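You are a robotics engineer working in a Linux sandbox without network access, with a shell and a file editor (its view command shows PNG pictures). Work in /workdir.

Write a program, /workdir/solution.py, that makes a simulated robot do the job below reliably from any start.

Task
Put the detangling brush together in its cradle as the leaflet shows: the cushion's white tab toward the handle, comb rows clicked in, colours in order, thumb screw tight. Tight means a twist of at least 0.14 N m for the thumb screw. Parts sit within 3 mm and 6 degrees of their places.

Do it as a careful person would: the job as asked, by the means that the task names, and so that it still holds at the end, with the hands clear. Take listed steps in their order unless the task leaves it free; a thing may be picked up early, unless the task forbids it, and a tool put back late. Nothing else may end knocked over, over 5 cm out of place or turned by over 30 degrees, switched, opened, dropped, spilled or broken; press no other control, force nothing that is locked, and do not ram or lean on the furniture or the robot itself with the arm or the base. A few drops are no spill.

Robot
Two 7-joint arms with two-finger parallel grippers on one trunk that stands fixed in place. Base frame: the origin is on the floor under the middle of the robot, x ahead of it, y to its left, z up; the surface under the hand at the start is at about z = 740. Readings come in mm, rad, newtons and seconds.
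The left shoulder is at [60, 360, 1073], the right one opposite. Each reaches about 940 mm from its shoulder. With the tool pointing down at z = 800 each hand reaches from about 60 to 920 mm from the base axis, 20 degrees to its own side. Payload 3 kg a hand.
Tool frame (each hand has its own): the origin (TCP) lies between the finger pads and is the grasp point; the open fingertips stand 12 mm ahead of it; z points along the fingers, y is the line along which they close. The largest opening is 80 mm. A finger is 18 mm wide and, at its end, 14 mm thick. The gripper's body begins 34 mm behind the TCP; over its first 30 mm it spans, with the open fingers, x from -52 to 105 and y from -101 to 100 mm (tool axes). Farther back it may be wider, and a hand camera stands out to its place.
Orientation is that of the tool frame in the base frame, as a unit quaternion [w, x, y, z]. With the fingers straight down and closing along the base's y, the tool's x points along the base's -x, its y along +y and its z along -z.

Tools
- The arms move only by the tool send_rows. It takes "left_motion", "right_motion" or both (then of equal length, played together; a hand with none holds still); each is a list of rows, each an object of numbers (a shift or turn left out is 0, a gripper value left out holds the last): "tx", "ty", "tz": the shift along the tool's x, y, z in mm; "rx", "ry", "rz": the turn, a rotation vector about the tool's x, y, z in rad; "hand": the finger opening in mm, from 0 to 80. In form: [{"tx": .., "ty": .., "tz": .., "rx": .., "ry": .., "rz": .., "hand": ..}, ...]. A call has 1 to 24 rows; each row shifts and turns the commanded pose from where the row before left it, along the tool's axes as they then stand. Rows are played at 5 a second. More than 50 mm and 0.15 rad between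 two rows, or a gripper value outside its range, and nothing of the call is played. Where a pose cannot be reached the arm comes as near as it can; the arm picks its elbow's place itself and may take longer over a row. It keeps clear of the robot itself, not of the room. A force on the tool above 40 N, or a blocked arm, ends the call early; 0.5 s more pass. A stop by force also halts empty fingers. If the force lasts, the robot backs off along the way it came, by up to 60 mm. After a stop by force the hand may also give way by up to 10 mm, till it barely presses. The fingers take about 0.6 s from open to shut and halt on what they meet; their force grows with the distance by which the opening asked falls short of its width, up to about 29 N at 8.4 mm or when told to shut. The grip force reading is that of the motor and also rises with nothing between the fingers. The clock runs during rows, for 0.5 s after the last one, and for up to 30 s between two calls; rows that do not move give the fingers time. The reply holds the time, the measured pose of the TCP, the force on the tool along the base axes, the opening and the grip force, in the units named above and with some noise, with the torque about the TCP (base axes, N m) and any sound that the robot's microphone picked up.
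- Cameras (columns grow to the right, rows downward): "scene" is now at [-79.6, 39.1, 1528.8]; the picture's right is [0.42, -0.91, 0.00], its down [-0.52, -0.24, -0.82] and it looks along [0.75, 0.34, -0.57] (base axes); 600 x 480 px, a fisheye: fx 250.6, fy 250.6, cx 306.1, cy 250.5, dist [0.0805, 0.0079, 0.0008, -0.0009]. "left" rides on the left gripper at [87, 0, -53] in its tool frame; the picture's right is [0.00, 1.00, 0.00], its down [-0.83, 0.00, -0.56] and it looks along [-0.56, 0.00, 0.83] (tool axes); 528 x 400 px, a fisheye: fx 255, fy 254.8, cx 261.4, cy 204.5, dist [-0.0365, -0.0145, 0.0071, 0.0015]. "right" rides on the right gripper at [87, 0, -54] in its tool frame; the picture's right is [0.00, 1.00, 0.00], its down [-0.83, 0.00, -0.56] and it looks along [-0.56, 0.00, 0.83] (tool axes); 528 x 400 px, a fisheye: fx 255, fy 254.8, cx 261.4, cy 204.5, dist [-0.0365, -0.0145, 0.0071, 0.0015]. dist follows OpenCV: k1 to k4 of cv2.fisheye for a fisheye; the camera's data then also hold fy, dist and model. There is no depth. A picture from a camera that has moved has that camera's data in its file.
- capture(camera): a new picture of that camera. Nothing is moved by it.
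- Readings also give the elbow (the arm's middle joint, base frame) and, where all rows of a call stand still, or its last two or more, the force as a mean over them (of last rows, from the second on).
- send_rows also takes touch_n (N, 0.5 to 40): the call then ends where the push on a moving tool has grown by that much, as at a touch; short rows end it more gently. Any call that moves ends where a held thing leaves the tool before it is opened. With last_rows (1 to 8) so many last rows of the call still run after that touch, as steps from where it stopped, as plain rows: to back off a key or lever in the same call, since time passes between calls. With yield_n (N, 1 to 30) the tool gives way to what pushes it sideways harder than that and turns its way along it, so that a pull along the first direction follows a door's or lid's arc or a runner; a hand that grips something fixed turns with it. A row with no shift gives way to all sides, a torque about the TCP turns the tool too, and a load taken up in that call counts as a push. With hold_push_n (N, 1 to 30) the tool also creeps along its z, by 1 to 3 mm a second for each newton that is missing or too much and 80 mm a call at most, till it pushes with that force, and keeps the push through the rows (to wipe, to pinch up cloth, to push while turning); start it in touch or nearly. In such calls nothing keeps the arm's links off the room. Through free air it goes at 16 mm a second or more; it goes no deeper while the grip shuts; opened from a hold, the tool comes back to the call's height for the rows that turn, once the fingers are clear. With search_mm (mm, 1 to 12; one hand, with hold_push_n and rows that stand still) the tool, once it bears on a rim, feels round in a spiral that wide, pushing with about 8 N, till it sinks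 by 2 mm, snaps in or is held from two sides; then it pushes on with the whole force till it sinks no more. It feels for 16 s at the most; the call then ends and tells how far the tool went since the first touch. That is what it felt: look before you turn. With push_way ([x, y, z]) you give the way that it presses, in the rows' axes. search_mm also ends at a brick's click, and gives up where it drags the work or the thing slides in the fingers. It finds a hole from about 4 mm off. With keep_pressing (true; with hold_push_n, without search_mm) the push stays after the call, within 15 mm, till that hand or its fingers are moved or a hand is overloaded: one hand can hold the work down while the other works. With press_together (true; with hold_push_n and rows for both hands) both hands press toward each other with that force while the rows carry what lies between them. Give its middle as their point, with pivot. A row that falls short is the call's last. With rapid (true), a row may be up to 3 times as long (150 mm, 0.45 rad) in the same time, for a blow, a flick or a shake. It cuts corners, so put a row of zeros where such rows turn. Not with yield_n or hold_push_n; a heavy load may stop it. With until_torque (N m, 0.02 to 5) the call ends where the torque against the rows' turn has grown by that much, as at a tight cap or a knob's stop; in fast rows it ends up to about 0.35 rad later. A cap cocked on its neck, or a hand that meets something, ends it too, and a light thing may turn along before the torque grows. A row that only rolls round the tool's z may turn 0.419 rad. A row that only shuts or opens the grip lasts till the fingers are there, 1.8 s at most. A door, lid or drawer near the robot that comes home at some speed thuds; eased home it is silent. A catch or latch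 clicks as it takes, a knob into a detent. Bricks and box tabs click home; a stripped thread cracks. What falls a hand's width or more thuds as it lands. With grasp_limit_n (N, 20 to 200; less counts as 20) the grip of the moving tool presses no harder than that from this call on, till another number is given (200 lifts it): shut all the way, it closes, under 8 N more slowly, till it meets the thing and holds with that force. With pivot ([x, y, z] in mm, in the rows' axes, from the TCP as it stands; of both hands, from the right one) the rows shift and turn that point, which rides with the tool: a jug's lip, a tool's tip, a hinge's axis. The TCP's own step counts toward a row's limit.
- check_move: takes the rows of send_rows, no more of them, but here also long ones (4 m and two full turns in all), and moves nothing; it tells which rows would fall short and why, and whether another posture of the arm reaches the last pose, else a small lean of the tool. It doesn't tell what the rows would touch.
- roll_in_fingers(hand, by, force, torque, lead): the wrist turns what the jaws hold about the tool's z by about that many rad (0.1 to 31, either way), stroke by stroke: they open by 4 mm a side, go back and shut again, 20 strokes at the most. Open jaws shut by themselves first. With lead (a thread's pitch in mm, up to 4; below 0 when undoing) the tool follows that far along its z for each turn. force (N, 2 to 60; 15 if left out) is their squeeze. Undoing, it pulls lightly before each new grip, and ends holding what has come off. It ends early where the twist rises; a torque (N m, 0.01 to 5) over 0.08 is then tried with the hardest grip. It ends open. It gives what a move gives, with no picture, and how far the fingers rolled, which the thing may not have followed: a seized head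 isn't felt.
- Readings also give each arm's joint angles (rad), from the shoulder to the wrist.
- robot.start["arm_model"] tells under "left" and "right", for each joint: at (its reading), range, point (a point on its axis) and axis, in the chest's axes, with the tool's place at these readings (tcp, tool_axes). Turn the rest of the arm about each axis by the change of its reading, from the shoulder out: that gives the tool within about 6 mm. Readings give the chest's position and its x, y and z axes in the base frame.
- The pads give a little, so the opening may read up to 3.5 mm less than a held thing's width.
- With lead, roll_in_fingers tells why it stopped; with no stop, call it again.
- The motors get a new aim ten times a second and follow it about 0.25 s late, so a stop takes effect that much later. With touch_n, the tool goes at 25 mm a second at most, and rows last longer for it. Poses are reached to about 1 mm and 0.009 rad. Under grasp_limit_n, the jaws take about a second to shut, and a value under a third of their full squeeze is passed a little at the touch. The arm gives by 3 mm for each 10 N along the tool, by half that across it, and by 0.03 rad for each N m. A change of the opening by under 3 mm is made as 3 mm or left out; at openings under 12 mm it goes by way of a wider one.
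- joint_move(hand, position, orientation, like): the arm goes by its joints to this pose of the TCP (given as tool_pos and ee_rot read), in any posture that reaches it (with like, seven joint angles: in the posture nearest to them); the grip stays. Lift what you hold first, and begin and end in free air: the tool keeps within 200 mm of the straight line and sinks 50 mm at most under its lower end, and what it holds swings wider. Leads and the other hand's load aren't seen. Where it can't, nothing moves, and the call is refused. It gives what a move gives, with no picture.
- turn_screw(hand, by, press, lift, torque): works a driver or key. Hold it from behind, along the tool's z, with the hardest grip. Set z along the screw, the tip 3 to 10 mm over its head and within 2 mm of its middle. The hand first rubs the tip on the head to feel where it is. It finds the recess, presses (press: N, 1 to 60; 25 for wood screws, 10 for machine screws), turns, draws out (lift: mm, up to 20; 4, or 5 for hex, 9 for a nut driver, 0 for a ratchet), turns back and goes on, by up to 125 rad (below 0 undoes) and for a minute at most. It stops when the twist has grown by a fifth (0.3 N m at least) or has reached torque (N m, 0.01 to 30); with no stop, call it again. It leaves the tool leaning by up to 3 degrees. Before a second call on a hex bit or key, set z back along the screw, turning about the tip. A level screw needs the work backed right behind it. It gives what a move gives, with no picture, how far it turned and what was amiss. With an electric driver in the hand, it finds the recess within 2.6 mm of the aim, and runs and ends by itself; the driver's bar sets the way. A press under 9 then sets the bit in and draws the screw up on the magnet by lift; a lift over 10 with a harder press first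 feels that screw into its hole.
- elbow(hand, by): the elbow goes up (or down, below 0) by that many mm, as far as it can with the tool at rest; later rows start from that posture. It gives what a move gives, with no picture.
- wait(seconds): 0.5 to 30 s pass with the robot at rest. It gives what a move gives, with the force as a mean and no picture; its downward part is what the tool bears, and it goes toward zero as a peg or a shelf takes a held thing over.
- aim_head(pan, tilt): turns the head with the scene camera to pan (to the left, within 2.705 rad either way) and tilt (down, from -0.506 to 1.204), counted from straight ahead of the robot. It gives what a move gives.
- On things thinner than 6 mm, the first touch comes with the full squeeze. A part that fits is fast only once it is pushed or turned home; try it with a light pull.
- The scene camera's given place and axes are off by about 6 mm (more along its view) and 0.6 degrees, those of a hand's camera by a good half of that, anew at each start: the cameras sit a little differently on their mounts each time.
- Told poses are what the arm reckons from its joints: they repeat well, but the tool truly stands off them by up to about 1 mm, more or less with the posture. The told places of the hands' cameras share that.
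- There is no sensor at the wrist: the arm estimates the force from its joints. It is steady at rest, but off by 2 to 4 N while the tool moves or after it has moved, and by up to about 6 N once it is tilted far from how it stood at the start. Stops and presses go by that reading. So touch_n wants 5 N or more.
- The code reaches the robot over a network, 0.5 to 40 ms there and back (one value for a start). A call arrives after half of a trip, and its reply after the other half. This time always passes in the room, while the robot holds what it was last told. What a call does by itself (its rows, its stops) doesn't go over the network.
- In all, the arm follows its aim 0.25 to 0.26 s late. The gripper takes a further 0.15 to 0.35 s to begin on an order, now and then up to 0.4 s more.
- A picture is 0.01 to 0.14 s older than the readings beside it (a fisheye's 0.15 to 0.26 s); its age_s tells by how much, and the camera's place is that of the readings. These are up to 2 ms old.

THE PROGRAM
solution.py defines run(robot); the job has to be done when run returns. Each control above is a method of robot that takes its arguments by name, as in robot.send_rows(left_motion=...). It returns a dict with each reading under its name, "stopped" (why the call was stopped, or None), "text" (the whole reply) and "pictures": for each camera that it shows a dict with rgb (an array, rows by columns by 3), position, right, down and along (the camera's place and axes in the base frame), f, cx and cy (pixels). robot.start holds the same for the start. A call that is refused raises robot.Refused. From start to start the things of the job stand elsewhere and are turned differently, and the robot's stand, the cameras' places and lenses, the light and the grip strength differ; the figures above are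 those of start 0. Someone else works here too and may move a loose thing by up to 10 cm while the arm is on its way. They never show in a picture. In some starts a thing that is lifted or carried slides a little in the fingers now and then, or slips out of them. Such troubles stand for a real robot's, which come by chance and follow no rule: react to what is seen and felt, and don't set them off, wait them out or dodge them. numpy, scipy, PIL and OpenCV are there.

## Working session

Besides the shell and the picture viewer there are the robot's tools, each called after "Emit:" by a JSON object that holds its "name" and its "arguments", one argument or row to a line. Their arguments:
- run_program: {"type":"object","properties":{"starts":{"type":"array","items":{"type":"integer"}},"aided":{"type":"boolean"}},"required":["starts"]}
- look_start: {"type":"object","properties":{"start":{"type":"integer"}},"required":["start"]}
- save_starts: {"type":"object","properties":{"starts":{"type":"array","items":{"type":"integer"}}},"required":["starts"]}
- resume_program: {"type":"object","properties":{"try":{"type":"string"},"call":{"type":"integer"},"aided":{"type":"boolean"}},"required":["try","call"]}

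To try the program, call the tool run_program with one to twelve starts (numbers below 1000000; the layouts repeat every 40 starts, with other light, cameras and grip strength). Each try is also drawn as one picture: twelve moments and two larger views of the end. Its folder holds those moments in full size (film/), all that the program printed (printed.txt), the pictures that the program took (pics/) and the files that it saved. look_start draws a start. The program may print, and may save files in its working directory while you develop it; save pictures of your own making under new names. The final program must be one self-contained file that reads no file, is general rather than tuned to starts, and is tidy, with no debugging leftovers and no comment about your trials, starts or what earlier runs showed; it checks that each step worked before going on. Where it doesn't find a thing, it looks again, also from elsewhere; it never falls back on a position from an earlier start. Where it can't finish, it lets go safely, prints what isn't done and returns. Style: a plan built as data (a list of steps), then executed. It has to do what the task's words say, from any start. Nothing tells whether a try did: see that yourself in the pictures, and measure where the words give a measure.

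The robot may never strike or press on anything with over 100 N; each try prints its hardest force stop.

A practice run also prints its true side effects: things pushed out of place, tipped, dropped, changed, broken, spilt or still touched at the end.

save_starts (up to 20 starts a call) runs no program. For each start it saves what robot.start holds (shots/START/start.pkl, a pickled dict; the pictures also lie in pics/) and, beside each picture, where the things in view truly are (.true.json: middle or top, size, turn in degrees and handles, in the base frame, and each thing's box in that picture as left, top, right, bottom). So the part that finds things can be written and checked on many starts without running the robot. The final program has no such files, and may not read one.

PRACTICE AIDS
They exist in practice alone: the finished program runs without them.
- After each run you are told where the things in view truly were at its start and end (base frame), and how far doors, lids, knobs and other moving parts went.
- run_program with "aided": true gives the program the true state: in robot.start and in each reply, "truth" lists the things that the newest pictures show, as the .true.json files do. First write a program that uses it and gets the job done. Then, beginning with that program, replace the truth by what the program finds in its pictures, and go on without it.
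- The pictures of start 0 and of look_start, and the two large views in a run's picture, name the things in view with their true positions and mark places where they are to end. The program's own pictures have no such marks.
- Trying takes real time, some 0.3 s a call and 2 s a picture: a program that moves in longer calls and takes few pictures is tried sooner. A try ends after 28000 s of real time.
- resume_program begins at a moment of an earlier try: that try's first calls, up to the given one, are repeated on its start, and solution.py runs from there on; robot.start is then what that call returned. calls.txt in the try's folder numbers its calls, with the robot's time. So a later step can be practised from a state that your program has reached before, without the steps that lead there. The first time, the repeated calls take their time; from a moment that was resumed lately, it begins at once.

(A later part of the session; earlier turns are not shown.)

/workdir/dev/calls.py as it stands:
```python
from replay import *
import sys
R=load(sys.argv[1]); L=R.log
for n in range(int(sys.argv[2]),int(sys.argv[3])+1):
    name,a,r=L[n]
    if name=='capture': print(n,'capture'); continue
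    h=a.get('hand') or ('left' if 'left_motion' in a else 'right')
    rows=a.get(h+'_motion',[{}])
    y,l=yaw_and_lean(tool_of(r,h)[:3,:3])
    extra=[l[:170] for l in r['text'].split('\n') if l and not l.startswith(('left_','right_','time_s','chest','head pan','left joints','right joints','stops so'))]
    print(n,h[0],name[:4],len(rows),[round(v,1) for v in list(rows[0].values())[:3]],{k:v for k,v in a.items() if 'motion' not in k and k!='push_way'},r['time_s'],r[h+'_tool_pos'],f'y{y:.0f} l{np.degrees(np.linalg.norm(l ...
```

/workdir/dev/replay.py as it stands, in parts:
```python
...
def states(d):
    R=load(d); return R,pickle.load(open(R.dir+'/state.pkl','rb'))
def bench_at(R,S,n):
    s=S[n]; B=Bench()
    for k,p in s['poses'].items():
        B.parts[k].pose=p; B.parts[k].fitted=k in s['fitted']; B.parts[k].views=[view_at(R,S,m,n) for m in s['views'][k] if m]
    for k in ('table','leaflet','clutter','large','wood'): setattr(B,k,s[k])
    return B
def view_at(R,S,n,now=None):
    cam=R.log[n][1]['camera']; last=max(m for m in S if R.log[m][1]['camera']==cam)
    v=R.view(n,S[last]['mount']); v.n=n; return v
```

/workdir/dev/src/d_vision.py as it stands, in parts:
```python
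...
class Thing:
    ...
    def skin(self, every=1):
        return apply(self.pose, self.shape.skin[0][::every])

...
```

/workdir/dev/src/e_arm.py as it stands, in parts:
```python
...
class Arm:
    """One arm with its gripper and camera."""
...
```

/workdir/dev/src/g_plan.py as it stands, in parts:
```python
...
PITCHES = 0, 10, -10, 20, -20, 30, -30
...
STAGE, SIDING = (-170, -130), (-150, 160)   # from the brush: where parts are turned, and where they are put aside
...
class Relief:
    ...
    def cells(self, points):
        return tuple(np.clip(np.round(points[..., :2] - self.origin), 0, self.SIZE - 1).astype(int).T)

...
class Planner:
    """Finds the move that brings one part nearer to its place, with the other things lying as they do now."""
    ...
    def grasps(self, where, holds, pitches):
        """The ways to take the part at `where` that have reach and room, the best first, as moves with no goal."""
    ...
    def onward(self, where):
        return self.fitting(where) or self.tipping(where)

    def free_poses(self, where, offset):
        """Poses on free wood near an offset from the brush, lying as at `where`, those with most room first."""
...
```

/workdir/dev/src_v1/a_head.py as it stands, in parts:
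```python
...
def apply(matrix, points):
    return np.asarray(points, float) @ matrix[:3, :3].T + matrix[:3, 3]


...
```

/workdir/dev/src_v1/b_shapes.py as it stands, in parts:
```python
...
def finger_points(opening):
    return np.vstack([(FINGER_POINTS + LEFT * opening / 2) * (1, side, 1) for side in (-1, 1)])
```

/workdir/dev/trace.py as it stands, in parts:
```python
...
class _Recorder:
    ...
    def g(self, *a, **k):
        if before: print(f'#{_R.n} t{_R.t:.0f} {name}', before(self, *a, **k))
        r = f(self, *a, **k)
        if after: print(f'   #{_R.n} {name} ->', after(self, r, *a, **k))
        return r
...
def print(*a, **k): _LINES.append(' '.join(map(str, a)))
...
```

Emit:
{"name": "run_program", "arguments": {
  "starts": [1,2,3,5,6,7,8,9,11,12,13,14],
  "aided": true
}}

```text
start 1: the program ran to its end; ended at 1216 s after 627 calls; force stops 0; side effects: none; picture: runs/019_start1/film.png
truly, at the start (base frame, mm): brush cushion middle [576.0, -7.0, 746.0], turned -156.0 degrees; brush frame middle [798.0, 57.0, 744.0], turned 168.0 degrees; red comb row middle [721.0, -270.0, 745.0], turned -82.0 degrees; orange comb row middle [840.0, -385.0, 744.0], turned -100.0 degrees; yellow comb row middle [683.0, -11.0, 744.0], turned -141.0 degrees; green comb row middle [682.0, 66.0, 744.0], turned 122.0 degrees; blue comb row middle [604.0, -346.0, 744.0], turned -91.0 degrees; thumb screw middle [712.0, -117.0, 754.0], turned -157.0 degrees; thumb nut middle [616.0, -472.0, 747.0], turned -90.0 degrees; thumb nut middle [676.0, -472.0, 747.0], turned -90.0 degrees; hair towel middle [752.0, 239.0, 761.0], its own corners [[828.0, 315.0, 743.0], [760.0, 258.0, 743.0], [613.0, 293.0, 778.0], [716.0, 117.0, 746.0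]], 28% lying open; mill stand middle [681.0, -602.0, 810.0], turned -90.0 degrees; crank middle [773.0, -463.0, 759.0], turned -5.0 degrees; brush back middle [641.0, -188.0, 755.0], turned -90.0 degrees; coarse sieve middle [616.0, -752.0, 753.0], turned -90.0 degrees; bridge bar middle [796.0, -602.0, 745.0], turned -87.0 degrees
truly, at the end (base frame, mm): brush cushion middle [641.0, -134.0, 763.0], turned -90.0 degrees; brush frame middle [641.0, -144.0, 766.0], turned -90.0 degrees; red comb row middle [641.0, -100.0, 777.0], turned -89.0 degrees; orange comb row middle [641.0, -116.0, 777.0], turned -89.0 degrees; yellow comb row middle [641.0, -132.0, 777.0], turned -90.0 degrees; green comb row middle [641.0, -148.0, 777.0], turned -89.0 degrees; blue comb row middle [641.0, -164.0, 777.0], turned -90.0 degrees; thumb screw middle [641.0, -196.0, 769.0], turned -163.0 degrees; thumb nut middle [616.0, -472.0, 747.0], turned -90.0 degrees; thumb nut middle [676.0, -472.0, 747.0], turned -90.0 degrees
TIGHT 0 troubles

start 2: the program ran to its end; ended at 1138 s after 579 calls; force stops 0; side effects: none; picture: runs/019_start2/film.png
truly, at the start (base frame, mm): brush cushion middle [471.0, 33.0, 746.0], turned 148.0 degrees; brush frame middle [647.0, 121.0, 744.0], turned -9.0 degrees; red comb row middle [587.0, -254.0, 744.0], turned 30.0 degrees; orange comb row middle [741.0, -251.0, 744.0], turned -175.0 degrees; yellow comb row middle [772.0, 148.0, 744.0], turned -171.0 degrees; green comb row middle [628.0, 127.0, 747.0], turned -147.0 degrees; blue comb row middle [659.0, -151.0, 744.0], turned -163.0 degrees; thumb screw middle [783.0, 1.0, 751.0], turned -97.0 degrees; thumb nut middle [566.0, -372.0, 747.0], turned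 -90.0 degrees; thumb nut middle [626.0, -372.0, 747.0], turned -90.0 degrees; hair towel middle [701.0, 339.0, 761.0], its own corners [[778.0, 415.0, 743.0], [710.0, 358.0, 743.0], [563.0, 393.0, 778.0], [666.0, 217.0, 746.0]], 28% lying open; brush back middle [591.0, -88.0, 755.0], turned -90.0 degrees; crank middle [723.0, -363.0, 759.0], turned -5.0 degrees; mill stand middle [631.0, -502.0, 810.0], turned -90.0 degrees; bridge bar middle [746.0, -502.0, 745.0], turned -87.0 degrees; leaflet middle [926.0, -33.0, 873.0], turned -90.0 degrees
truly, at the end (base frame, mm): brush cushion middle [591.0, -35.0, 763.0], turned -90.0 degrees; brush frame middle [591.0, -45.0, 766.0], turned -91.0 degrees; red comb row middle [591.0, 0.0, 777.0], turned -89.0 degrees; orange comb row middle [591.0, -16.0, 777.0], turned -90.0 degrees; yellow comb row middle [591.0, -32.0, 777.0], turned -90.0 degrees; green comb row middle [591.0, -48.0, 777.0], turned -91.0 degrees; blue comb row middle [591.0, -64.0, 777.0], turned -91.0 degrees; thumb screw middle [591.0, -96.0, 769.0], turned -113.0 degrees; thumb nut middle [566.0, -372.0, 747.0], turned -90.0 degrees; mill stand middle [631.0, -502.0, 810.0], turned -90.0 degrees; thumb nut middle [626.0, -372.0, 747.0], turned -90.0 degrees; coarse sieve middle [566.0, -652.0, 753.0], turned -90.0 degrees
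TIGHT 0 troubles

start 3: the program ran to its end; ended at 1202 s after 623 calls; force stops 0; side effects: none; picture: runs/019_start3/film.png
truly, at the start (base frame, mm): brush cushion middle [671.0, 39.0, 746.0], turned 80.0 degrees; brush frame middle [785.0, 58.0, 744.0], turned 10.0 degrees; red comb row middle [823.0, -224.0, 744.0], turned 123.0 degrees; orange comb row middle [715.0, -323.0, 744.0], turned 87.0 degrees; yellow comb row middle [520.0, 64.0, 744.0], turned 76.0 degrees; green comb row middle [590.0, 90.0, 744.0], turned 129.0 degrees; blue comb row middle [499.0, -30.0, 744.0], turned 104.0 degrees; thumb screw middle [770.0, -144.0, 755.0], turned -102.0 degrees; hair towel middle [752.0, 289.0, 761.0], its own corners [[828.0, 365.0, 743.0], [760.0, 308.0, 743.0], [613.0, 343.0, 778.0], [716.0, 167.0, 746.0]], 28% lying open; thumb nut middle [616.0, -422.0, 747.0], turned -90.0 degrees; thumb nut middle [676.0, -422.0, 747.0], turned -90.0 degrees; mill stand middle [681.0, -552.0, 810.0], turned -90.0 degrees; brush back middle [641.0, -138.0, 755.0], turned -90.0 degrees; crank middle [773.0, -413.0, 759.0], turned -5.0 degrees; mini blender base middle [789.0, 497.0, 782.0], turned -90.0 degrees
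truly, at the end (base frame, mm): brush cushion middle [641.0, -84.0, 763.0], turned -89.0 degrees; brush frame middle [641.0, -94.0, 766.0], turned -90.0 degrees; red comb row middle [641.0, -50.0, 777.0], turned -89.0 degrees; orange comb row middle [641.0, -66.0, 777.0], turned -89.0 degrees; yellow comb row middle [641.0, -82.0, 777.0], turned -90.0 degrees; green comb row middle [641.0, -98.0, 777.0], turned -90.0 degrees; blue comb row middle [641.0, -114.0, 777.0], turned -89.0 degrees; thumb screw middle [641.0, -146.0, 769.0], turned -105.0 degrees; thumb nut middle [616.0, -422.0, 747.0], turned -90.0 degrees; thumb nut middle [676.0, -422.0, 747.0], turned -90.0 degrees
TIGHT 0 troubles

start 5: the program ran to its end; ended at 1145 s after 591 calls; force stops 0; side effects: none; picture: runs/019_start5/film.png
truly, at the start (base frame, mm): brush cushion middle [404.0, 174.0, 746.0], turned -143.0 degrees; brush frame middle [678.0, 206.0, 744.0], turned -1.0 degrees; red comb row middle [692.0, -199.0, 744.0], turned 35.0 degrees; orange comb row middle [644.0, 32.0, 748.0], turned -15.0 degrees; yellow comb row middle [740.0, 153.0, 744.0], turned 59.0 degrees; green comb row middle [751.0, -24.0, 747.0], turned 0.0 degrees; blue comb row middle [701.0, 275.0, 744.0], turned 158.0 degrees; thumb screw middle [690.0, -71.0, 751.0], turned -170.0 degrees; thumb nut middle [566.0, -272.0, 747.0], turned -90.0 degrees; thumb nut middle [626.0, -272.0, 747.0], turned -90.0 degrees; crank middle [723.0, -263.0, 759.0], turned -5.0 degrees; brush back middle [591.0, 12.0, 755.0], turned -90.0 degrees; mill stand middle [631.0, -402.0, 810.0], turned -90.0 degrees; hair towel middle [701.0, 439.0, 761.0], its own corners [[778.0, 515.0, 743.0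], [710.0, 458.0, 743.0], [563.0, 493.0, 778.0], [666.0, 317.0, 746.0]], 28% lying open; bridge bar middle [746.0, -402.0, 745.0], turned -87.0 degrees
truly, at the end (base frame, mm): brush cushion middle [591.0, 67.0, 763.0], turned -90.0 degrees; brush frame middle [591.0, 57.0, 766.0], turned -90.0 degrees; red comb row middle [591.0, 101.0, 777.0], turned -90.0 degrees; orange comb row middle [591.0, 85.0, 777.0], turned -89.0 degrees; yellow comb row middle [591.0, 69.0, 777.0], turned -90.0 degrees; green comb row middle [591.0, 53.0, 777.0], turned -90.0 degrees; blue comb row middle [590.0, 37.0, 777.0], turned -90.0 degrees; thumb screw middle [591.0, 5.0, 769.0], turned -111.0 degrees; coarse sieve middle [566.0, -552.0, 753.0], turned -90.0 degrees; mill stand middle [631.0, -402.0, 810.0], turned -90.0 degrees; thumb nut middle [566.0, -272.0, 747.0], turned -90.0 degrees; fine sieve middle [656.0, -552.0, 753.0], turned -90.0 degrees; thumb nut middle [626.0, -272.0, 747.0], turned -90.0 degrees
TIGHT 1 troubles

start 6: the program ran to its end; ended at 1233 s after 643 calls; force stops 0; side effects: none; picture: runs/019_start6/film.png
truly, at the start (base frame, mm): brush cushion middle [539.0, 93.0, 746.0], turned 2.0 degrees; brush frame middle [783.0, 93.0, 744.0], turned -2.0 degrees; red comb row middle [849.0, -317.0, 744.0], turned -100.0 degrees; orange comb row middle [657.0, -364.0, 744.0], turned 104.0 degrees; yellow comb row middle [659.0, 65.0, 744.0], turned -102.0 degrees; green comb row middle [562.0, -101.0, 744.0], turned 162.0 degrees; blue comb row middle [721.0, -27.0, 745.0], turned 173.0 degrees; thumb screw middle [731.0, -172.0, 751.0], turned -105.0 degrees; thumb nut middle [616.0, -422.0, 747.0], turned -90.0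 degrees; thumb nut middle [676.0, -422.0, 747.0], turned -90.0 degrees; hair towel middle [752.0, 289.0, 761.0], its own corners [[828.0, 365.0, 743.0], [760.0, 308.0, 743.0], [613.0, 343.0, 778.0], [716.0, 167.0, 746.0]], 28% lying open; brush back middle [641.0, -138.0, 755.0], turned -90.0 degrees; crank middle [773.0, -413.0, 759.0], turned -5.0 degrees; mill stand middle [681.0, -552.0, 810.0], turned -90.0 degrees; mini blender base middle [789.0, 497.0, 782.0], turned -90.0 degrees; bridge bar middle [796.0, -552.0, 745.0], turned -87.0 degrees
truly, at the end (base frame, mm): brush cushion middle [640.0, -85.0, 763.0], turned -90.0 degrees; brush frame middle [640.0, -95.0, 766.0], turned -90.0 degrees; red comb row middle [640.0, -50.0, 777.0], turned -90.0 degrees; orange comb row middle [640.0, -66.0, 777.0], turned 91.0 degrees; yellow comb row middle [640.0, -82.0, 777.0], turned -90.0 degrees; green comb row middle [640.0, -98.0, 777.0], turned -89.0 degrees; blue comb row middle [640.0, -114.0, 777.0], turned 90.0 degrees; thumb screw middle [641.0, -146.0, 769.0], turned 151.0 degrees; thumb nut middle [616.0, -422.0, 747.0], turned -90.0 degrees; thumb nut middle [676.0, -422.0, 747.0], turned -90.0 degrees
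TIGHT 2 troubles

start 7: the program ran to its end; ended at 1246 s after 652 calls; force stops 0; side effects: none; picture: runs/019_start7/film.png
truly, at the start (base frame, mm): brush cushion middle [701.0, 177.0, 746.0], turned 1.0 degrees; brush frame middle [723.0, 104.0, 744.0], turned 2.0 degrees; red comb row middle [581.0, 148.0, 744.0], turned 49.0 degrees; orange comb row middle [796.0, 176.0, 744.0], turned -28.0 degrees; yellow comb row middle [785.0, 51.0, 744.0], turned -133.0 degrees; green comb row middle [506.0, 7.0, 744.0], turned -134.0 degrees; blue comb row middle [744.0, -208.0, 744.0], turned -34.0 degrees; thumb screw middle [810.0, -58.0, 751.0], turned -176.0 degrees; hair towel middle [701.0, 339.0, 761.0], its own corners [[778.0, 415.0, 743.0], [710.0, 358.0, 743.0], [563.0, 393.0, 778.0], [666.0, 217.0, 746.0]], 28% lying open; brush back middle [591.0, -88.0, 755.0], turned -90.0 degrees; thumb nut middle [566.0, -372.0, 747.0], turned -90.0 degrees; thumb nut middle [626.0, -372.0, 747.0], turned -90.0 degrees; crank middle [723.0, -363.0, 759.0], turned -5.0 degrees; mini blender base middle [739.0, 547.0, 782.0], turned -90.0 degrees; leaflet middle [933.0, -32.0, 873.0], turned -90.0 degrees; mill stand middle [631.0, -502.0, 810.0], turned -90.0 degrees
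truly, at the end (base frame, mm): brush cushion middle [590.0, -34.0, 763.0], turned -90.0 degrees; brush frame middle [591.0, -44.0, 766.0], turned -90.0 degrees; red comb row middle [590.0, 0.0, 777.0], turned -90.0 degrees; orange comb row middle [590.0, -16.0, 777.0], turned -89.0 degrees; yellow comb row middle [590.0, -32.0, 777.0], turned -90.0 degrees; green comb row middle [590.0, -48.0, 777.0], turned -89.0 degrees; blue comb row middle [590.0, -64.0, 777.0], turned -89.0 degrees; thumb screw middle [591.0, -96.0, 769.0], turned -96.0 degrees; thumb nut middle [566.0, -372.0, 747.0], turned -90.0 degrees; mill stand middle [631.0, -502.0, 810.0], turned -90.0 degrees; thumb nut middle [626.0, -372.0, 747.0], turned -90.0 degrees; coarse sieve middle [566.0, -652.0, 753.0], turned -90.0 degrees
TIGHT 4 troubles

start 8: the program ran to its end; ended at 1184 s after 628 calls; force stops 0; side effects: none; picture: runs/019_start8/film.png
truly, at the start (base frame, mm): brush cushion middle [487.0, 190.0, 746.0], turned -57.0 degrees; brush frame middle [671.0, 211.0, 744.0], turned 146.0 degrees; red comb row middle [797.0, 146.0, 744.0], turned -37.0 degrees; orange comb row middle [542.0, 284.0, 744.0], turned -164.0 degrees; yellow comb row middle [740.0, -158.0, 744.0], turned 124.0 degrees; green comb row middle [557.0, -168.0, 744.0], turned -70.0 degrees; blue comb row middle [665.0, -87.0, 744.0], turned -174.0 degrees; thumb screw middle [758.0, 36.0, 751.0], turned 80.0 degrees; hair towel middle [701.0, 439.0, 761.0], its own corners [[778.0, 515.0, 743.0], [710.0, 458.0, 743.0], [563.0, 493.0, 778.0], [666.0, 317.0, 746.0]], 28% lying open; thumb nut middle [566.0, -272.0, 747.0], turned -90.0 degrees; thumb nut middle [626.0, -272.0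, 747.0], turned -90.0 degrees; brush back middle [591.0, 12.0, 755.0], turned -90.0 degrees; crank middle [723.0, -263.0, 759.0], turned -5.0 degrees; mill stand middle [631.0, -402.0, 810.0], turned -90.0 degrees; leaflet middle [933.0, 68.0, 873.0], turned -90.0 degrees; bridge bar middle [746.0, -402.0, 745.0], turned -87.0 degrees
truly, at the end (base frame, mm): brush cushion middle [591.0, 66.0, 763.0], turned -90.0 degrees; brush frame middle [591.0, 56.0, 766.0], turned -90.0 degrees; red comb row middle [591.0, 100.0, 777.0], turned -89.0 degrees; orange comb row middle [591.0, 84.0, 777.0], turned -90.0 degrees; yellow comb row middle [591.0, 68.0, 777.0], turned -89.0 degrees; green comb row middle [591.0, 52.0, 777.0], turned -90.0 degrees; blue comb row middle [591.0, 36.0, 777.0], turned -90.0 degrees; thumb screw middle [591.0, 4.0, 769.0], turned -97.0 degrees; coarse sieve middle [566.0, -552.0, 753.0], turned -90.0 degrees; mill stand middle [631.0, -402.0, 810.0], turned -90.0 degrees; thumb nut middle [566.0, -272.0, 747.0], turned -90.0 degrees; fine sieve middle [656.0, -552.0, 753.0], turned -90.0 degrees; thumb nut middle [626.0, -272.0, 747.0], turned -90.0 degrees
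TIGHT 2 troubles

start 9: the program ran to its end; ended at 1157 s after 592 calls; force stops 0; side effects: none; picture: runs/019_start9/film.png
truly, at the start (base frame, mm): brush cushion middle [514.0, 123.0, 746.0], turned 104.0 degrees; brush frame middle [680.0, 107.0, 744.0], turned -20.0 degrees; red comb row middle [768.0, -159.0, 744.0], turned -155.0 degrees; orange comb row middle [786.0, 92.0, 744.0], turned -91.0 degrees; yellow comb row middle [534.0, -95.0, 748.0], turned 157.0 degrees; green comb row middle [772.0, -90.0, 744.0], turned 150.0 degrees; blue comb row middle [657.0, -20.0, 744.0], turned 147.0 degrees; thumb screw middle [780.0, -15.0, 751.0], turned 141.0 degrees; thumb nut middle [626.0, -372.0, 747.0], turned -90.0 degrees; thumb nut middle [566.0, -372.0, 747.0], turned -90.0 degrees; hair towel middle [701.0, 339.0, 761.0], its own corners [[778.0, 415.0, 743.0], [710.0, 358.0, 743.0], [563.0, 393.0, 778.0], [666.0, 217.0, 746.0]], 28% lying open; crank middle [723.0, -363.0, 759.0], turned -5.0 degrees; mill stand middle [631.0, -502.0, 810.0], turned -90.0 degrees; bridge bar middle [746.0, -502.0, 745.0], turned -87.0 degrees; brush back middle [591.0, -88.0, 755.0], turned -90.0 degrees; coarse sieve middle [566.0, -652.0, 753.0], turned -90.0 degrees
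truly, at the end (base frame, mm): brush cushion middle [590.0, -35.0, 763.0], turned -89.0 degrees; brush frame middle [590.0, -45.0, 766.0], turned -90.0 degrees; red comb row middle [590.0, -1.0, 777.0], turned -89.0 degrees; orange comb row middle [590.0, -17.0, 777.0], turned -89.0 degrees; yellow comb row middle [590.0, -33.0, 777.0], turned -89.0 degrees; green comb row middle [591.0, -49.0, 777.0], turned -89.0 degrees; blue comb row middle [591.0, -65.0, 777.0], turned -89.0 degrees; thumb screw middle [591.0, -96.0, 769.0], turned -119.0 degrees; thumb nut middle [566.0, -372.0, 747.0], turned -90.0 degrees; mill stand middle [631.0, -502.0, 810.0], turned -90.0 degrees; thumb nut middle [626.0, -372.0, 747.0], turned -90.0 degrees; coarse sieve middle [566.0, -652.0, 753.0], turned -90.0 degrees
TIGHT 0 troubles

start 11: the program ran to its end; ended at 1136 s after 589 calls; force stops 0; side effects: none; picture: runs/019_start11/film.png
truly, at the start (base frame, mm): brush cushion middle [454.0, 4.0, 746.0], turned 123.0 degrees; brush frame middle [723.0, 54.0, 744.0], turned 2.0 degrees; red comb row middle [560.0, -330.0, 744.0], turned 115.0 degrees; orange comb row middle [722.0, 113.0, 744.0], turned 85.0 degrees; yellow comb row middle [591.0, 55.0, 744.0], turned 158.0 degrees; green comb row middle [784.0, -184.0, 744.0], turned 46.0 degrees; blue comb row middle [796.0, 61.0, 747.0], turned 12.0 degrees; thumb screw middle [755.0, -88.0, 754.0], turned -24.0 degrees; brush back middle [591.0, -138.0, 755.0], turned -90.0 degrees; hair towel middle [702.0, 289.0, 761.0], its own corners [[778.0, 365.0, 743.0], [710.0, 308.0, 743.0], [563.0, 343.0, 778.0], [666.0, 167.0, 746.0]], 28% lying open; thumb nut middle [566.0, -422.0, 747.0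], turned -90.0 degrees; thumb nut middle [626.0, -422.0, 747.0], turned -90.0 degrees; crank middle [723.0, -413.0, 759.0], turned -5.0 degrees; leaflet middle [933.0, -82.0, 873.0], turned -90.0 degrees; mill stand middle [631.0, -552.0, 810.0], turned -90.0 degrees
truly, at the end (base frame, mm): brush cushion middle [590.0, -84.0, 763.0], turned -89.0 degrees; brush frame middle [590.0, -94.0, 766.0], turned -90.0 degrees; red comb row middle [590.0, -50.0, 777.0], turned -89.0 degrees; orange comb row middle [590.0, -66.0, 777.0], turned -90.0 degrees; yellow comb row middle [590.0, -82.0, 777.0], turned -90.0 degrees; green comb row middle [590.0, -98.0, 777.0], turned -89.0 degrees; blue comb row middle [591.0, -114.0, 777.0], turned -89.0 degrees; thumb screw middle [591.0, -145.0, 769.0], turned 165.0 degrees; thumb nut middle [566.0, -422.0, 747.0], turned -90.0 degrees; thumb nut middle [626.0, -422.0, 747.0], turned -90.0 degrees; mill stand middle [631.0, -552.0, 810.0], turned -90.0 degrees
TIGHT 0 troubles

start 12: the program ran to its end; ended at 1225 s after 647 calls; force stops 0; side effects: none; picture: runs/019_start12/film.png
truly, at the start (base frame, mm): brush cushion middle [649.0, 142.0, 746.0], turned -55.0 degrees; brush frame middle [829.0, -105.0, 744.0], turned 85.0 degrees; red comb row middle [586.0, -264.0, 744.0], turned 26.0 degrees; orange comb row middle [716.0, -103.0, 744.0], turned -1.0 degrees; yellow comb row middle [727.0, -249.0, 744.0], turned -98.0 degrees; green comb row middle [829.0, -223.0, 744.0], turned 163.0 degrees; blue comb row middle [515.0, 120.0, 744.0], turned -149.0 degrees; thumb screw middle [778.0, 162.0, 751.0], turned 131.0 degrees; thumb nut middle [616.0, -372.0, 747.0], turned -90.0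 degrees; thumb nut middle [676.0, -372.0, 747.0], turned -90.0 degrees; crank middle [773.0, -364.0, 759.0], turned -5.0 degrees; brush back middle [641.0, -88.0, 755.0], turned -90.0 degrees; mill stand middle [681.0, -502.0, 810.0], turned -90.0 degrees; hair towel middle [752.0, 339.0, 761.0], its own corners [[828.0, 415.0, 743.0], [760.0, 358.0, 743.0], [613.0, 393.0, 778.0], [716.0, 216.0, 746.0]], 28% lying open; bridge bar middle [796.0, -502.0, 745.0], turned -87.0 degrees
truly, at the end (base frame, mm): brush cushion middle [640.0, -34.0, 763.0], turned -90.0 degrees; brush frame middle [640.0, -45.0, 766.0], turned -90.0 degrees; red comb row middle [640.0, 0.0, 777.0], turned -89.0 degrees; orange comb row middle [640.0, -16.0, 777.0], turned -89.0 degrees; yellow comb row middle [640.0, -32.0, 777.0], turned -90.0 degrees; green comb row middle [640.0, -48.0, 777.0], turned -89.0 degrees; blue comb row middle [640.0, -64.0, 777.0], turned -88.0 degrees; thumb screw middle [641.0, -96.0, 769.0], turned -96.0 degrees; thumb nut middle [616.0, -372.0, 747.0], turned -90.0 degrees; mill stand middle [681.0, -502.0, 810.0], turned -90.0 degrees
TIGHT 2 troubles

start 13: the program ran to its end; ended at 1113 s after 578 calls; force stops 0; side effects: none; picture: runs/019_start13/film.png
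truly, at the start (base frame, mm): brush cushion middle [399.0, -27.0, 746.0], turned -116.0 degrees; brush frame middle [663.0, 59.0, 744.0], turned -161.0 degrees; red comb row middle [777.0, 97.0, 744.0], turned -106.0 degrees; orange comb row middle [698.0, 27.0, 748.0], turned -100.0 degrees; yellow comb row middle [667.0, -210.0, 744.0], turned -173.0 degrees; green comb row middle [784.0, -196.0, 744.0], turned -91.0 degrees; blue comb row middle [614.0, -297.0, 744.0], turned 28.0 degrees; thumb screw middle [778.0, -111.0, 751.0], turned -177.0 degrees; hair towel middle [702.0, 289.0, 761.0], its own corners [[778.0, 365.0, 743.0], [710.0, 308.0, 743.0], [563.0, 343.0, 778.0], [666.0, 166.0, 746.0]], 28% lying open; thumb nut middle [566.0, -422.0, 747.0], turned -90.0 degrees; thumb nut middle [626.0, -422.0, 747.0], turned -90.0 degrees; brush back middle [591.0, -138.0, 755.0], turned -90.0 degrees; crank middle [723.0, -414.0, 759.0], turned -5.0 degrees; mill stand middle [631.0, -552.0, 810.0], turned -90.0 degrees; mini blender base middle [739.0, 497.0, 782.0], turned -90.0 degrees
truly, at the end (base frame, mm): brush cushion middle [591.0, -83.0, 763.0], turned -90.0 degrees; brush frame middle [591.0, -93.0, 766.0], turned -90.0 degrees; red comb row middle [591.0, -49.0, 777.0], turned -90.0 degrees; orange comb row middle [591.0, -65.0, 777.0], turned -89.0 degrees; yellow comb row middle [591.0, -81.0, 777.0], turned -89.0 degrees; green comb row middle [591.0, -97.0, 777.0], turned -90.0 degrees; blue comb row middle [591.0, -113.0, 777.0], turned -90.0 degrees; thumb screw middle [591.0, -146.0, 769.0], turned -94.0 degrees; thumb nut middle [566.0, -422.0, 747.0], turned -90.0 degrees; thumb nut middle [626.0, -422.0, 747.0], turned -90.0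 degrees; mill stand middle [631.0, -552.0, 810.0], turned -90.0 degrees
TIGHT 0 troubles

start 14: the program ran to its end; ended at 814 s after 527 calls; force stops 0; side effects: none; picture: runs/019_start14/film.png
truly, at the start (base frame, mm): brush cushion middle [546.0, 123.0, 746.0], turned -61.0 degrees; brush frame middle [688.0, 148.0, 744.0], turned 21.0 degrees; red comb row middle [845.0, -259.0, 744.0], turned -78.0 degrees; orange comb row middle [607.0, -133.0, 744.0], turned -100.0 degrees; yellow comb row middle [802.0, 130.0, 744.0], turned 3.0 degrees; green comb row middle [732.0, -263.0, 744.0], turned -2.0 degrees; blue comb row middle [862.0, 113.0, 744.0], turned 35.0 degrees; thumb screw middle [750.0, 24.0, 751.0], turned -177.0 degrees; thumb nut middle [666.0, -322.0, 747.0], turned -90.0 degrees; thumb nut middle [726.0, -322.0, 747.0], turned -90.0 degrees; brush back middle [691.0, -38.0, 755.0], turned -90.0 degrees; crank middle [823.0, -313.0, 759.0], turned -5.0 degrees; mill stand middle [731.0, -452.0, 810.0], turned -90.0 degrees; hair towel middle [801.0, 389.0, 761.0], its own corners [[878.0, 465.0, 743.0], [810.0, 408.0, 743.0], [663.0, 443.0, 778.0], [766.0, 267.0, 746.0]], 28% lying open; bridge bar middle [846.0, -452.0, 745.0], turned -87.0 degrees
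truly, at the end (base frame, mm): brush cushion middle [690.0, 16.0, 763.0], turned -90.0 degrees; brush frame middle [690.0, 5.0, 766.0], turned -90.0 degrees; red comb row middle [690.0, 50.0, 777.0], turned -90.0 degrees; orange comb row middle [690.0, 34.0, 777.0], turned -89.0 degrees; yellow comb row middle [690.0, 18.0, 777.0], turned -89.0 degrees; green comb row middle [690.0, 2.0, 777.0], turned -89.0 degrees; blue comb row middle [691.0, -14.0, 777.0], turned -90.0 degrees; thumb screw middle [750.0, 24.0, 751.0], turned -177.0 degrees
FAILED 7 troubles
```

```bash
cd /workdir; grep -v "^[# ]" runs/019_start*/trace.txt | grep -v END | cut -c1-220; grep -c REPLAN runs/019_start*/trace.txt | tr '\n' ' '; grep -h screw_gap runs/019_start*/trace.txt | cut -c1-130
```

```text
runs/019_start12/trace.txt:click the red comb row in: the right arm was stopped: stopped in row 3 (right hand): the held thing left the tool; the commanded pose is now the measured one
runs/019_start12/trace.txt:lay the frame on: the right arm was stopped: stopped in row 5 (right hand): the held thing left the tool; the commanded pose is now the measured one
runs/019_start14/trace.txt:set the thumb screw in its hole: there is no room to take the thumb screw
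runs/019_start14/trace.txt:set the thumb screw in its hole: there is no room to take the thumb screw
runs/019_start14/trace.txt:set the thumb screw in its hole: there is no room to take the thumb screw
runs/019_start14/trace.txt:set the thumb screw in its hole: there is no room to take the thumb screw
runs/019_start14/trace.txt:set the thumb screw in its hole: there is no room to take the thumb screw
runs/019_start14/trace.txt:set the thumb screw in its hole: there is no room to take the thumb screw
runs/019_start14/trace.txt:Not done: set the thumb screw in its hole; tighten the thumb screw
runs/019_start5/trace.txt:click the red comb row in: the right arm was stopped: stopped in row 14 (right hand): the held thing left the tool; the commanded pose is now the measured one
runs/019_start6/trace.txt:click the orange comb row in: the right arm was stopped: stopped in row 19 (right hand): the held thing left the tool; the commanded pose is now the measured one
runs/019_start6/trace.txt:click the blue comb row in: the right arm was stopped: stopped in row 1 (right hand): the held thing left the tool; the commanded pose is now the measured one
runs/019_start7/trace.txt:click the orange comb row in: there is no room to take the orange row
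runs/019_start7/trace.txt:click the orange comb row in: there is no room to take the orange row
runs/019_start7/trace.txt:click the orange comb row in: there is no room to take the orange row
runs/019_start7/trace.txt:click the orange comb row in: there is no room to take the orange row
runs/019_start8/trace.txt:click the blue comb row in: the right arm was stopped: stopped in row 2 (right hand): the held thing left the tool; the commanded pose is now the measured one
runs/019_start8/trace.txt:lay the frame on: the right arm was stopped: stopped in row 5 (right hand): the held thing left the tool; the commanded pose is now the measured one
runs/019_start1/trace.txt:6 runs/019_start11/trace.txt:2 runs/019_start12/trace.txt:1 runs/019_start13/trace.txt:1 runs/019_start14/trace.txt:0 runs/019_start2/trace.txt:2 runs/019_start3/trace.txt:6 runs/019_start5/trace.txt:0 runs/019_start6/trace.txt:0 runs/019_start7/trace.txt:5 runs/019_start8/trace.txt:0 runs/019_start9/trace.txt:1    #562 screw_gap -> 4.4 thumb screw [ 641.  -195.3  773.1] r2/40  err [-1.  -0.3  0.1] ttilt 0
   #625 screw_gap -> -0.8 thumb screw [ 640.5 -196.1  767.9] r2/40  err [-0.5 -0.1 -1.1] ttilt 0
   #526 screw_gap -> 4.9 thumb screw [ 591.9 -147.2  773.2] r2/40  err [-0.1 -1.2  0.2] ttilt 0
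   #587 screw_gap -> 0.8 thumb screw [ 591.4 -146.6  769.1] r2/40  err [ 0.4 -1.6  0.1] ttilt 0
   #582 screw_gap -> 4.9 thumb screw [639.9 -95.8 773.5] r2/40  err [-1.1  0.2  0.5] ttilt 0
   #645 screw_gap -> -1.0 thumb screw [639.4 -96.1 767.5] r2/40  err [-1.6 -0.1 -1.5] ttilt 0
   #513 screw_gap -> 5.5 thumb screw [ 591.5 -146.   774.2] r2/40  err [0.5 0.  1.2] ttilt 0
   #576 screw_gap -> 0.8 thumb screw [ 591.7 -145.9  769.5] r2/40  err [0.7 0.1 0.5] ttilt 0
   #514 screw_gap -> 4.8 thumb screw [591.2 -95.8 773.5] r2/40  err [1.2 0.2 0.5] ttilt 0
   #577 screw_gap -> -0.9 thumb screw [591.3 -96.4 767.8] r2/40  err [ 0.3 -0.4 -1.2] ttilt 0
   #560 screw_gap -> 6.0 thumb screw [ 642.9 -145.7  774.5] r2/40  err [ 0.9 -0.7  1.5] ttilt 0
   #621 screw_gap -> 1.0 thumb screw [ 642.2 -145.9  769.5] r2/40  err [1.2 0.1 0.5] ttilt 0
   #528 screw_gap -> 3.9 thumb screw [590.1   5.6 772.2] r2/40  err [ 0.1  0.6 -0.8] ttilt 0
   #589 screw_gap -> -1.5 thumb screw [590.5   5.6 766.8] r2/40  err [-0.5  0.6 -2.2] ttilt 0
   #580 screw_gap -> 5.6 thumb screw [ 641.5 -146.8  773.9] r2/40  err [-0.5 -1.8  0.9] ttilt 0
   #641 screw_gap -> 0.2 thumb screw [ 641.2 -147.1  768.6] r2/40  err [ 0.2 -1.1 -0.4] ttilt 0
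   #587 screw_gap -> 4.2 thumb screw [590.3 -95.6 772.7] r2/40  err [-1.7 -0.6 -0.3] ttilt 0
   #650 screw_gap -> -0.7 thumb screw [589.8 -96.1 767.8] r2/40  err [-1.2 -0.1 -1.2] ttilt 0
   #563 screw_gap -> 4.5 thumb screw [591.    4.3 772.5] r2/40  err [-1.  -0.7 -0.5] ttilt 0
   #626 screw_gap -> -0.6 thumb screw [590.8   3.5 767.4] r2/40  err [-0.2 -0.5 -1.6] ttilt 0
   #529 screw_gap -> 4.9 thumb screw [591.3 -97.2 773.3] r2/40  err [-0.7 -1.2  0.3] ttilt 0
   #590 screw_gap -> -0.1 thumb screw [590.7 -97.4 768.3] r2/40  err [-0.3 -1.4 -0.7] ttilt 0
```

```bash
cd /workdir && grep -n "screw" runs/019_start14/trace.txt | head -8 | cut -c1-170; echo; grep -n "orange" runs/019_start7/trace.txt | head -24 | cut -c1-170; echo; grep -B1 REPLAN runs/019_start[137]/trace.txt | grep -v "^--" | cut -d/ -f2- | sed 's/trace.txt//' | cut -c1-160
```

```text
13:     thumb screw [750.2  24.2 750.7] r0/0 ov 0.66 sup 0.75 nv3 err [ 0.2  0.2 -0.3] ttilt 90
95:   #473 inspect -> thumb screw [749.6  23.7 750.7] r0/0 ov 0.60 sup 0.53 nv2 err [-0.4 -0.3 -0.3] ttilt 90
96:set the thumb screw in its hole: there is no room to take the thumb screw
98:   #483 inspect -> thumb screw [749.6  23.5 750.7] r0/0 ov 0.57 sup 0.48 nv3 err [-0.4 -0.5 -0.3] ttilt 90
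99:set the thumb screw in its hole: there is no room to take the thumb screw
101:   #493 inspect -> thumb screw [749.5  23.5 750.7] r0/0 ov 0.58 sup 0.49 nv3 err [-0.5 -0.5 -0.3] ttilt 90
102:set the thumb screw in its hole: there is no room to take the thumb screw
104:   #503 inspect -> thumb screw [749.6  23.6 750.7] r0/0 ov 0.59 sup 0.55 nv3 err [-0.4 -0.4 -0.3] ttilt 90

8:     orange row [800.9 173.6 744.4] r0/0 ov 0.73 sup 0.37 nv3 err [ 4.9 -2.4  0.4] ttilt 90
34:   #188 inspect -> orange row [795.  175.4 744.4] r0/0 ov 0.88 sup 0.76 nv1 err [-1.  -0.6  0.4] ttilt 90
35:click the orange comb row in: there is no room to take the orange row
37:   #198 inspect -> orange row [795.3 175.5 744.4] r0/0 ov 0.85 sup 0.77 nv3 err [-0.7 -0.5  0.4] ttilt 90
38:click the orange comb row in: there is no room to take the orange row
40:   #208 inspect -> orange row [794.9 175.2 744.4] r0/0 ov 0.88 sup 0.77 nv1 err [-1.1 -0.8  0.4] ttilt 90
41:#208 t340 pick shift left w36.5 m5.0 lean 10 orange row [794.9 175.2 744.4] r0/0 ov 0.88 sup 0.77 nv1 err [-1.1 -0.8  0.4] ttilt 90
42:   #213 pick -> REPLAN orange row [796.3 175.3 744.4] r0/0 ov 0.84 sup 0.81 nv2 err [ 0.3 -0.7  0.4] ttilt 90
43:click the orange comb row in: there is no room to take the orange row
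45:   #224 inspect -> orange row [795.2 175.2 744.4] r0/0 ov 0.87 sup 0.83 nv1 err [-0.8 -0.8  0.4] ttilt 90
46:#224 t368 pick shift left w36.5 m5.0 lean 10 orange row [795.2 175.2 744.4] r0/0 ov 0.87 sup 0.83 nv1 err [-0.8 -0.8  0.4] ttilt 90
47:   #229 pick -> REPLAN orange row [796.2 175.2 744.4] r0/0 ov 0.85 sup 0.77 nv2 err [ 0.2 -0.8  0.4] ttilt 90
48:click the orange comb row in: there is no room to take the orange row
50:   #240 inspect -> orange row [795.  175.5 744.4] r0/0 ov 0.88 sup 0.79 nv1 err [-1.  -0.5  0.4] ttilt 90
51:#240 t398 pick shift left w36.5 m5.0 lean 10 orange row [795.  175.5 744.4] r0/0 ov 0.88 sup 0.79 nv1 err [-1.  -0.5  0.4] ttilt 90
53:#255 t431 pick tip right w36.5 m5.0 lean 51 orange row [ 420.4 -161.3  744.4] r0/0  err [-0.6 -0.3  0.4] ttilt 90
55:#271 t459 pick fit right w36.5 m5.0 lean 0 orange row [ 420.4 -161.3  756.6] r1/0  err [-0.6  1.7 -0.4] ttilt 0
61:   #296 sits -> True orange row [589.  -14.6 776.6] r1/0  err [-2.   0.4 -0.4] ttilt 0

019_start1/-#473 t760 pick shift right w27.5 m5.0 lean 0 thumb screw [ 710.6 -111.4  751. ] r0/0 ov 0.57 sup 0.30 nv1 err [-1.4  5.6 -3. ] ttilt 180
019_start1/:   #477 pick -> REPLAN thumb screw [ 706.5 -123.5  751. ] r0/0 ov 0.48 sup 0.16 nv2 err [-5.5 -6.5 -3. ] ttilt 180
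019_start1/-#477 t768 pick shift right w27.5 m3.5 lean 20 thumb screw [ 706.5 -123.5  751. ] r0/0 ov 0.48 sup 0.16 nv2 err [-5.5 -6.5 -3. ] ttilt 180
019_start1/:   #483 pick -> REPLAN thumb screw [ 719.8 -115.8  751. ] r0/0 ov 0.58 sup 0.33 nv3 err [ 7.8  1.2 -3. ] ttilt 180
019_start1/-#483 t778 pick shift right w21.2 m5.0 lean 0 thumb screw [ 719.8 -115.8  751. ] r0/0 ov 0.58 sup 0.33 nv3 err [ 7.8  1.2 -3. ] ttilt 180
019_start1/:   #489 pick -> REPLAN thumb screw [ 706.3 -118.8  751. ] r0/0 ov 0.58 sup 0.27 nv1 err [-5.7 -1.8 -3. ] ttilt 180
019_start1/-#489 t790 pick shift right w21.2 m5.0 lean 0 thumb screw [ 706.3 -118.8  751. ] r0/0 ov 0.58 sup 0.27 nv1 err [-5.7 -1.8 -3. ] ttilt 180
019_start1/:   #494 pick -> REPLAN thumb screw [ 707.2 -118.8  751. ] r0/0 ov 0.52 sup 0.18 nv2 err [-4.8 -1.8 -3. ] ttilt 180
019_start1/-#494 t795 pick shift right w21.2 m5.0 lean 10 thumb screw [ 707.2 -118.8  751. ] r0/0 ov 0.52 sup 0.18 nv2 err [-4.8 -1.8 -3. ] ttilt 180
019_start1/:   #500 pick -> REPLAN thumb screw [ 717.2 -122.6  751. ] r0/0 ov 0.54 sup 0.33 nv3 err [ 5.2 -5.6 -3. ] ttilt 180
019_start1/-#515 t834 pick fit right w21.2 m5.0 lean 55 thumb screw [ 472.2 -261.3  751. ] r0/0  err [ 1.2 -6.3 -3. ] ttilt 180
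019_start1/:   #519 pick -> REPLAN thumb screw [ 470.9 -255.4  754.4] r1/0 ov 0.82 sup 0.86 nv1 err [-0.1 -0.4  0.4] ttilt 180
019_start3/-#82 t137 pick fit right w41 m5.0 lean 0 cushion [ 471.  -210.8  746.5] r0/0  err [ 2.  -1.8  0.5] ttilt 0
019_start3/:   #86 pick -> REPLAN cushion [ 469.1 -207.8  746.4] r0/0 ov 0.89 sup 0.89 nv1 err [0.1 1.2 0.4] ttilt 0
019_start3/-#130 t215 pick tip right w36.5 m5.0 lean 51 red row [ 471.3 -290.1  744.4] r0/0  err [ 1.3 -1.1  0.4] ttilt 90
019_start3/:   #136 pick -> REPLAN red row [ 470.2 -287.3  744.4] r0/0 ov 0.98 sup 0.98 nv1 err [0.2 1.7 0.4] ttilt 90
019_start3/-#150 t246 pick fit right w36.5 m5.0 lean 0 red row [ 470.2 -287.3  756.6] r1/0  err [ 11.2 -20.3  12.6] ttilt 90
019_start3/:   #155 pick -> REPLAN red row [ 458.3 -265.8  744.4] r0/0 ov 0.92 sup 0.96 nv1 err [-0.7  1.2  0.4] ttilt 90
019_start3/-#203 t318 pick shift right w36.5 m5.0 lean 0 orange row [ 715.6 -321.9  744.4] r0/0 ov 0.82 sup 0.84 nv3 err [0.6 1.1 0.4] ttilt 90
019_start3/:   #206 pick -> REPLAN orange row [ 805.8 -348.5  744.4] r0/0 ov 0.83 sup 0.72 nv1 err [0.8 1.5 0.4] ttilt 90
019_start3/-#243 t388 pick fit right w36.5 m5.0 lean 0 orange row [ 471.9 -210.1  756.6] r1/0  err [ 3.9  0.9 -0.4] ttilt 0
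019_start3/:   #248 pick -> REPLAN orange row [ 467.1 -196.4  744.4] r0/0 ov 0.68 sup 0.36 nv1 err [ -0.9  14.6 -12.6] ttilt 0
019_start3/-#248 t392 pick tip right w36.5 m5.0 lean 51 orange row [ 467.1 -196.4  744.4] r0/0 ov 0.68 sup 0.36 nv1 err [ -0.9  14.6 -12.6] ttilt 0
019_start3/:   #251 pick -> REPLAN orange row [ 468.6 -209.7  756.5] r1/0 ov 0.80 sup 0.76 nv2 err [ 0.6  1.3 -0.5] ttilt 0
019_start7/-#208 t340 pick shift left w36.5 m5.0 lean 10 orange row [794.9 175.2 744.4] r0/0 ov 0.88 sup 0.77 nv1 err [-1.1 -0.8  0.4] ttilt 90
019_start7/:   #213 pick -> REPLAN orange row [796.3 175.3 744.4] r0/0 ov 0.84 sup 0.81 nv2 err [ 0.3 -0.7  0.4] ttilt 90
019_start7/-#224 t368 pick shift left w36.5 m5.0 lean 10 orange row [795.2 175.2 744.4] r0/0 ov 0.87 sup 0.83 nv1 err [-0.8 -0.8  0.4] ttilt 90
019_start7/:   #229 pick -> REPLAN orange row [796.2 175.2 744.4] r0/0 ov 0.85 sup 0.77 nv2 err [ 0.2 -0.8  0.4] ttilt 90
019_start7/-#304 t502 pick shift left w32.5 m5.0 lean 20 yellow row [783.7  51.9 744.4] r0/0 ov 0.95 sup 0.79 nv1 err [-1.3  0.9  0.4] ttilt 90
019_start7/:   #312 pick -> REPLAN yellow row [785.   49.7 744.4] r0/0 ov 0.98 sup 0.90 nv2 err [ 0.  -1.3  0.4] ttilt 90
019_start7/-#534 t855 pick shift right w21.2 m5.0 lean 10 thumb screw [824.  -56.8 750.7] r0/0 ov 0.64 sup 0.40 nv3 err [14.   1.2 -0.3] ttilt 90
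019_start7/:   #539 pick -> REPLAN thumb screw [807.3 -57.8 750.7] r0/0 ov 0.74 sup 0.60 nv3 err [-2.7  0.2 -0.3] ttilt 90
019_start7/-#554 t888 pick fit right w21.2 m5.0 lean 55 thumb screw [ 421.  -161.3  750.7] r0/0  err [-3.  -2.3 -0.3] ttilt 90
019_start7/:   #559 pick -> REPLAN thumb screw [ 423.2 -158.6  750.7] r0/0 ov 0.86 sup 0.78 nv1 err [-0.8  0.4 -0.3] ttilt 90
```

```bash
cd /workdir && cat > dev/relief.py <<'E'
from replay import *
def arms_of(R): 
    rd=dict(R.start); return [Arm(R,n,rd) for n in ('right','left')]
def draw(B,P,c,span=130,tool=None,op=40,sc=3):
    m=P.relief.maps[0]-B.table; o=np.round(c[:2]-P.relief.origin).astype(int)
    im=cv2.applyColorMap(np.clip(m*5,0,255).astype(np.uint8),cv2.COLORMAP_VIRIDIS)
    im[P.relief.cells(P.part.skin())]=(0,0,255)
    if tool is not None: im[P.relief.cells(apply(tool,finger_points(op)))]=(255,255,255)
    im=im[o[0]-span:o[0]+span,o[1]-span:o[1]+span][::-1,::-1]
    return cv2.resize(im,None,fx=sc,fy=sc,interpolation=cv2.INTER_NEAREST)
E
cat > /tmp/a.py <<'E'
from relief import *
ims=[]
for d,n,name in (('019_start14',473,'thumb screw'),('019_start7',188,'orange row')):
    R,S=states(d); n=max(k for k in S if k<=n); n2=min(k for k in S if k>n); B=bench_at(R,S,n2); A=arms_of(R); p=B.parts[name]
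    P=Planner(B,A,p); g=list(P.grasps(p.pose,p.kind.holds,PITCHES)); print(d,len(g),[(m.arm.name,m.width,m.margin) for m in g[:5]])
    gl=P.free_poses(p.pose,STAGE); print(len(gl),len([x for x in gl if P.onward(x)]))
    ims+= [draw(B,P,p.middle,sc=2), cv2.resize(np.clip(view_at(R,S,n).rgb[...,::-1],0,255).astype(np.uint8),(686,520))]
cv2.imwrite('pics/m.png',np.vstack([np.hstack(ims[:2]),np.hstack(ims[2:])]))
E
./py /tmp/a.py
```

```text
019_start14 0 []
40 40
019_start7 0 []
40 40
```

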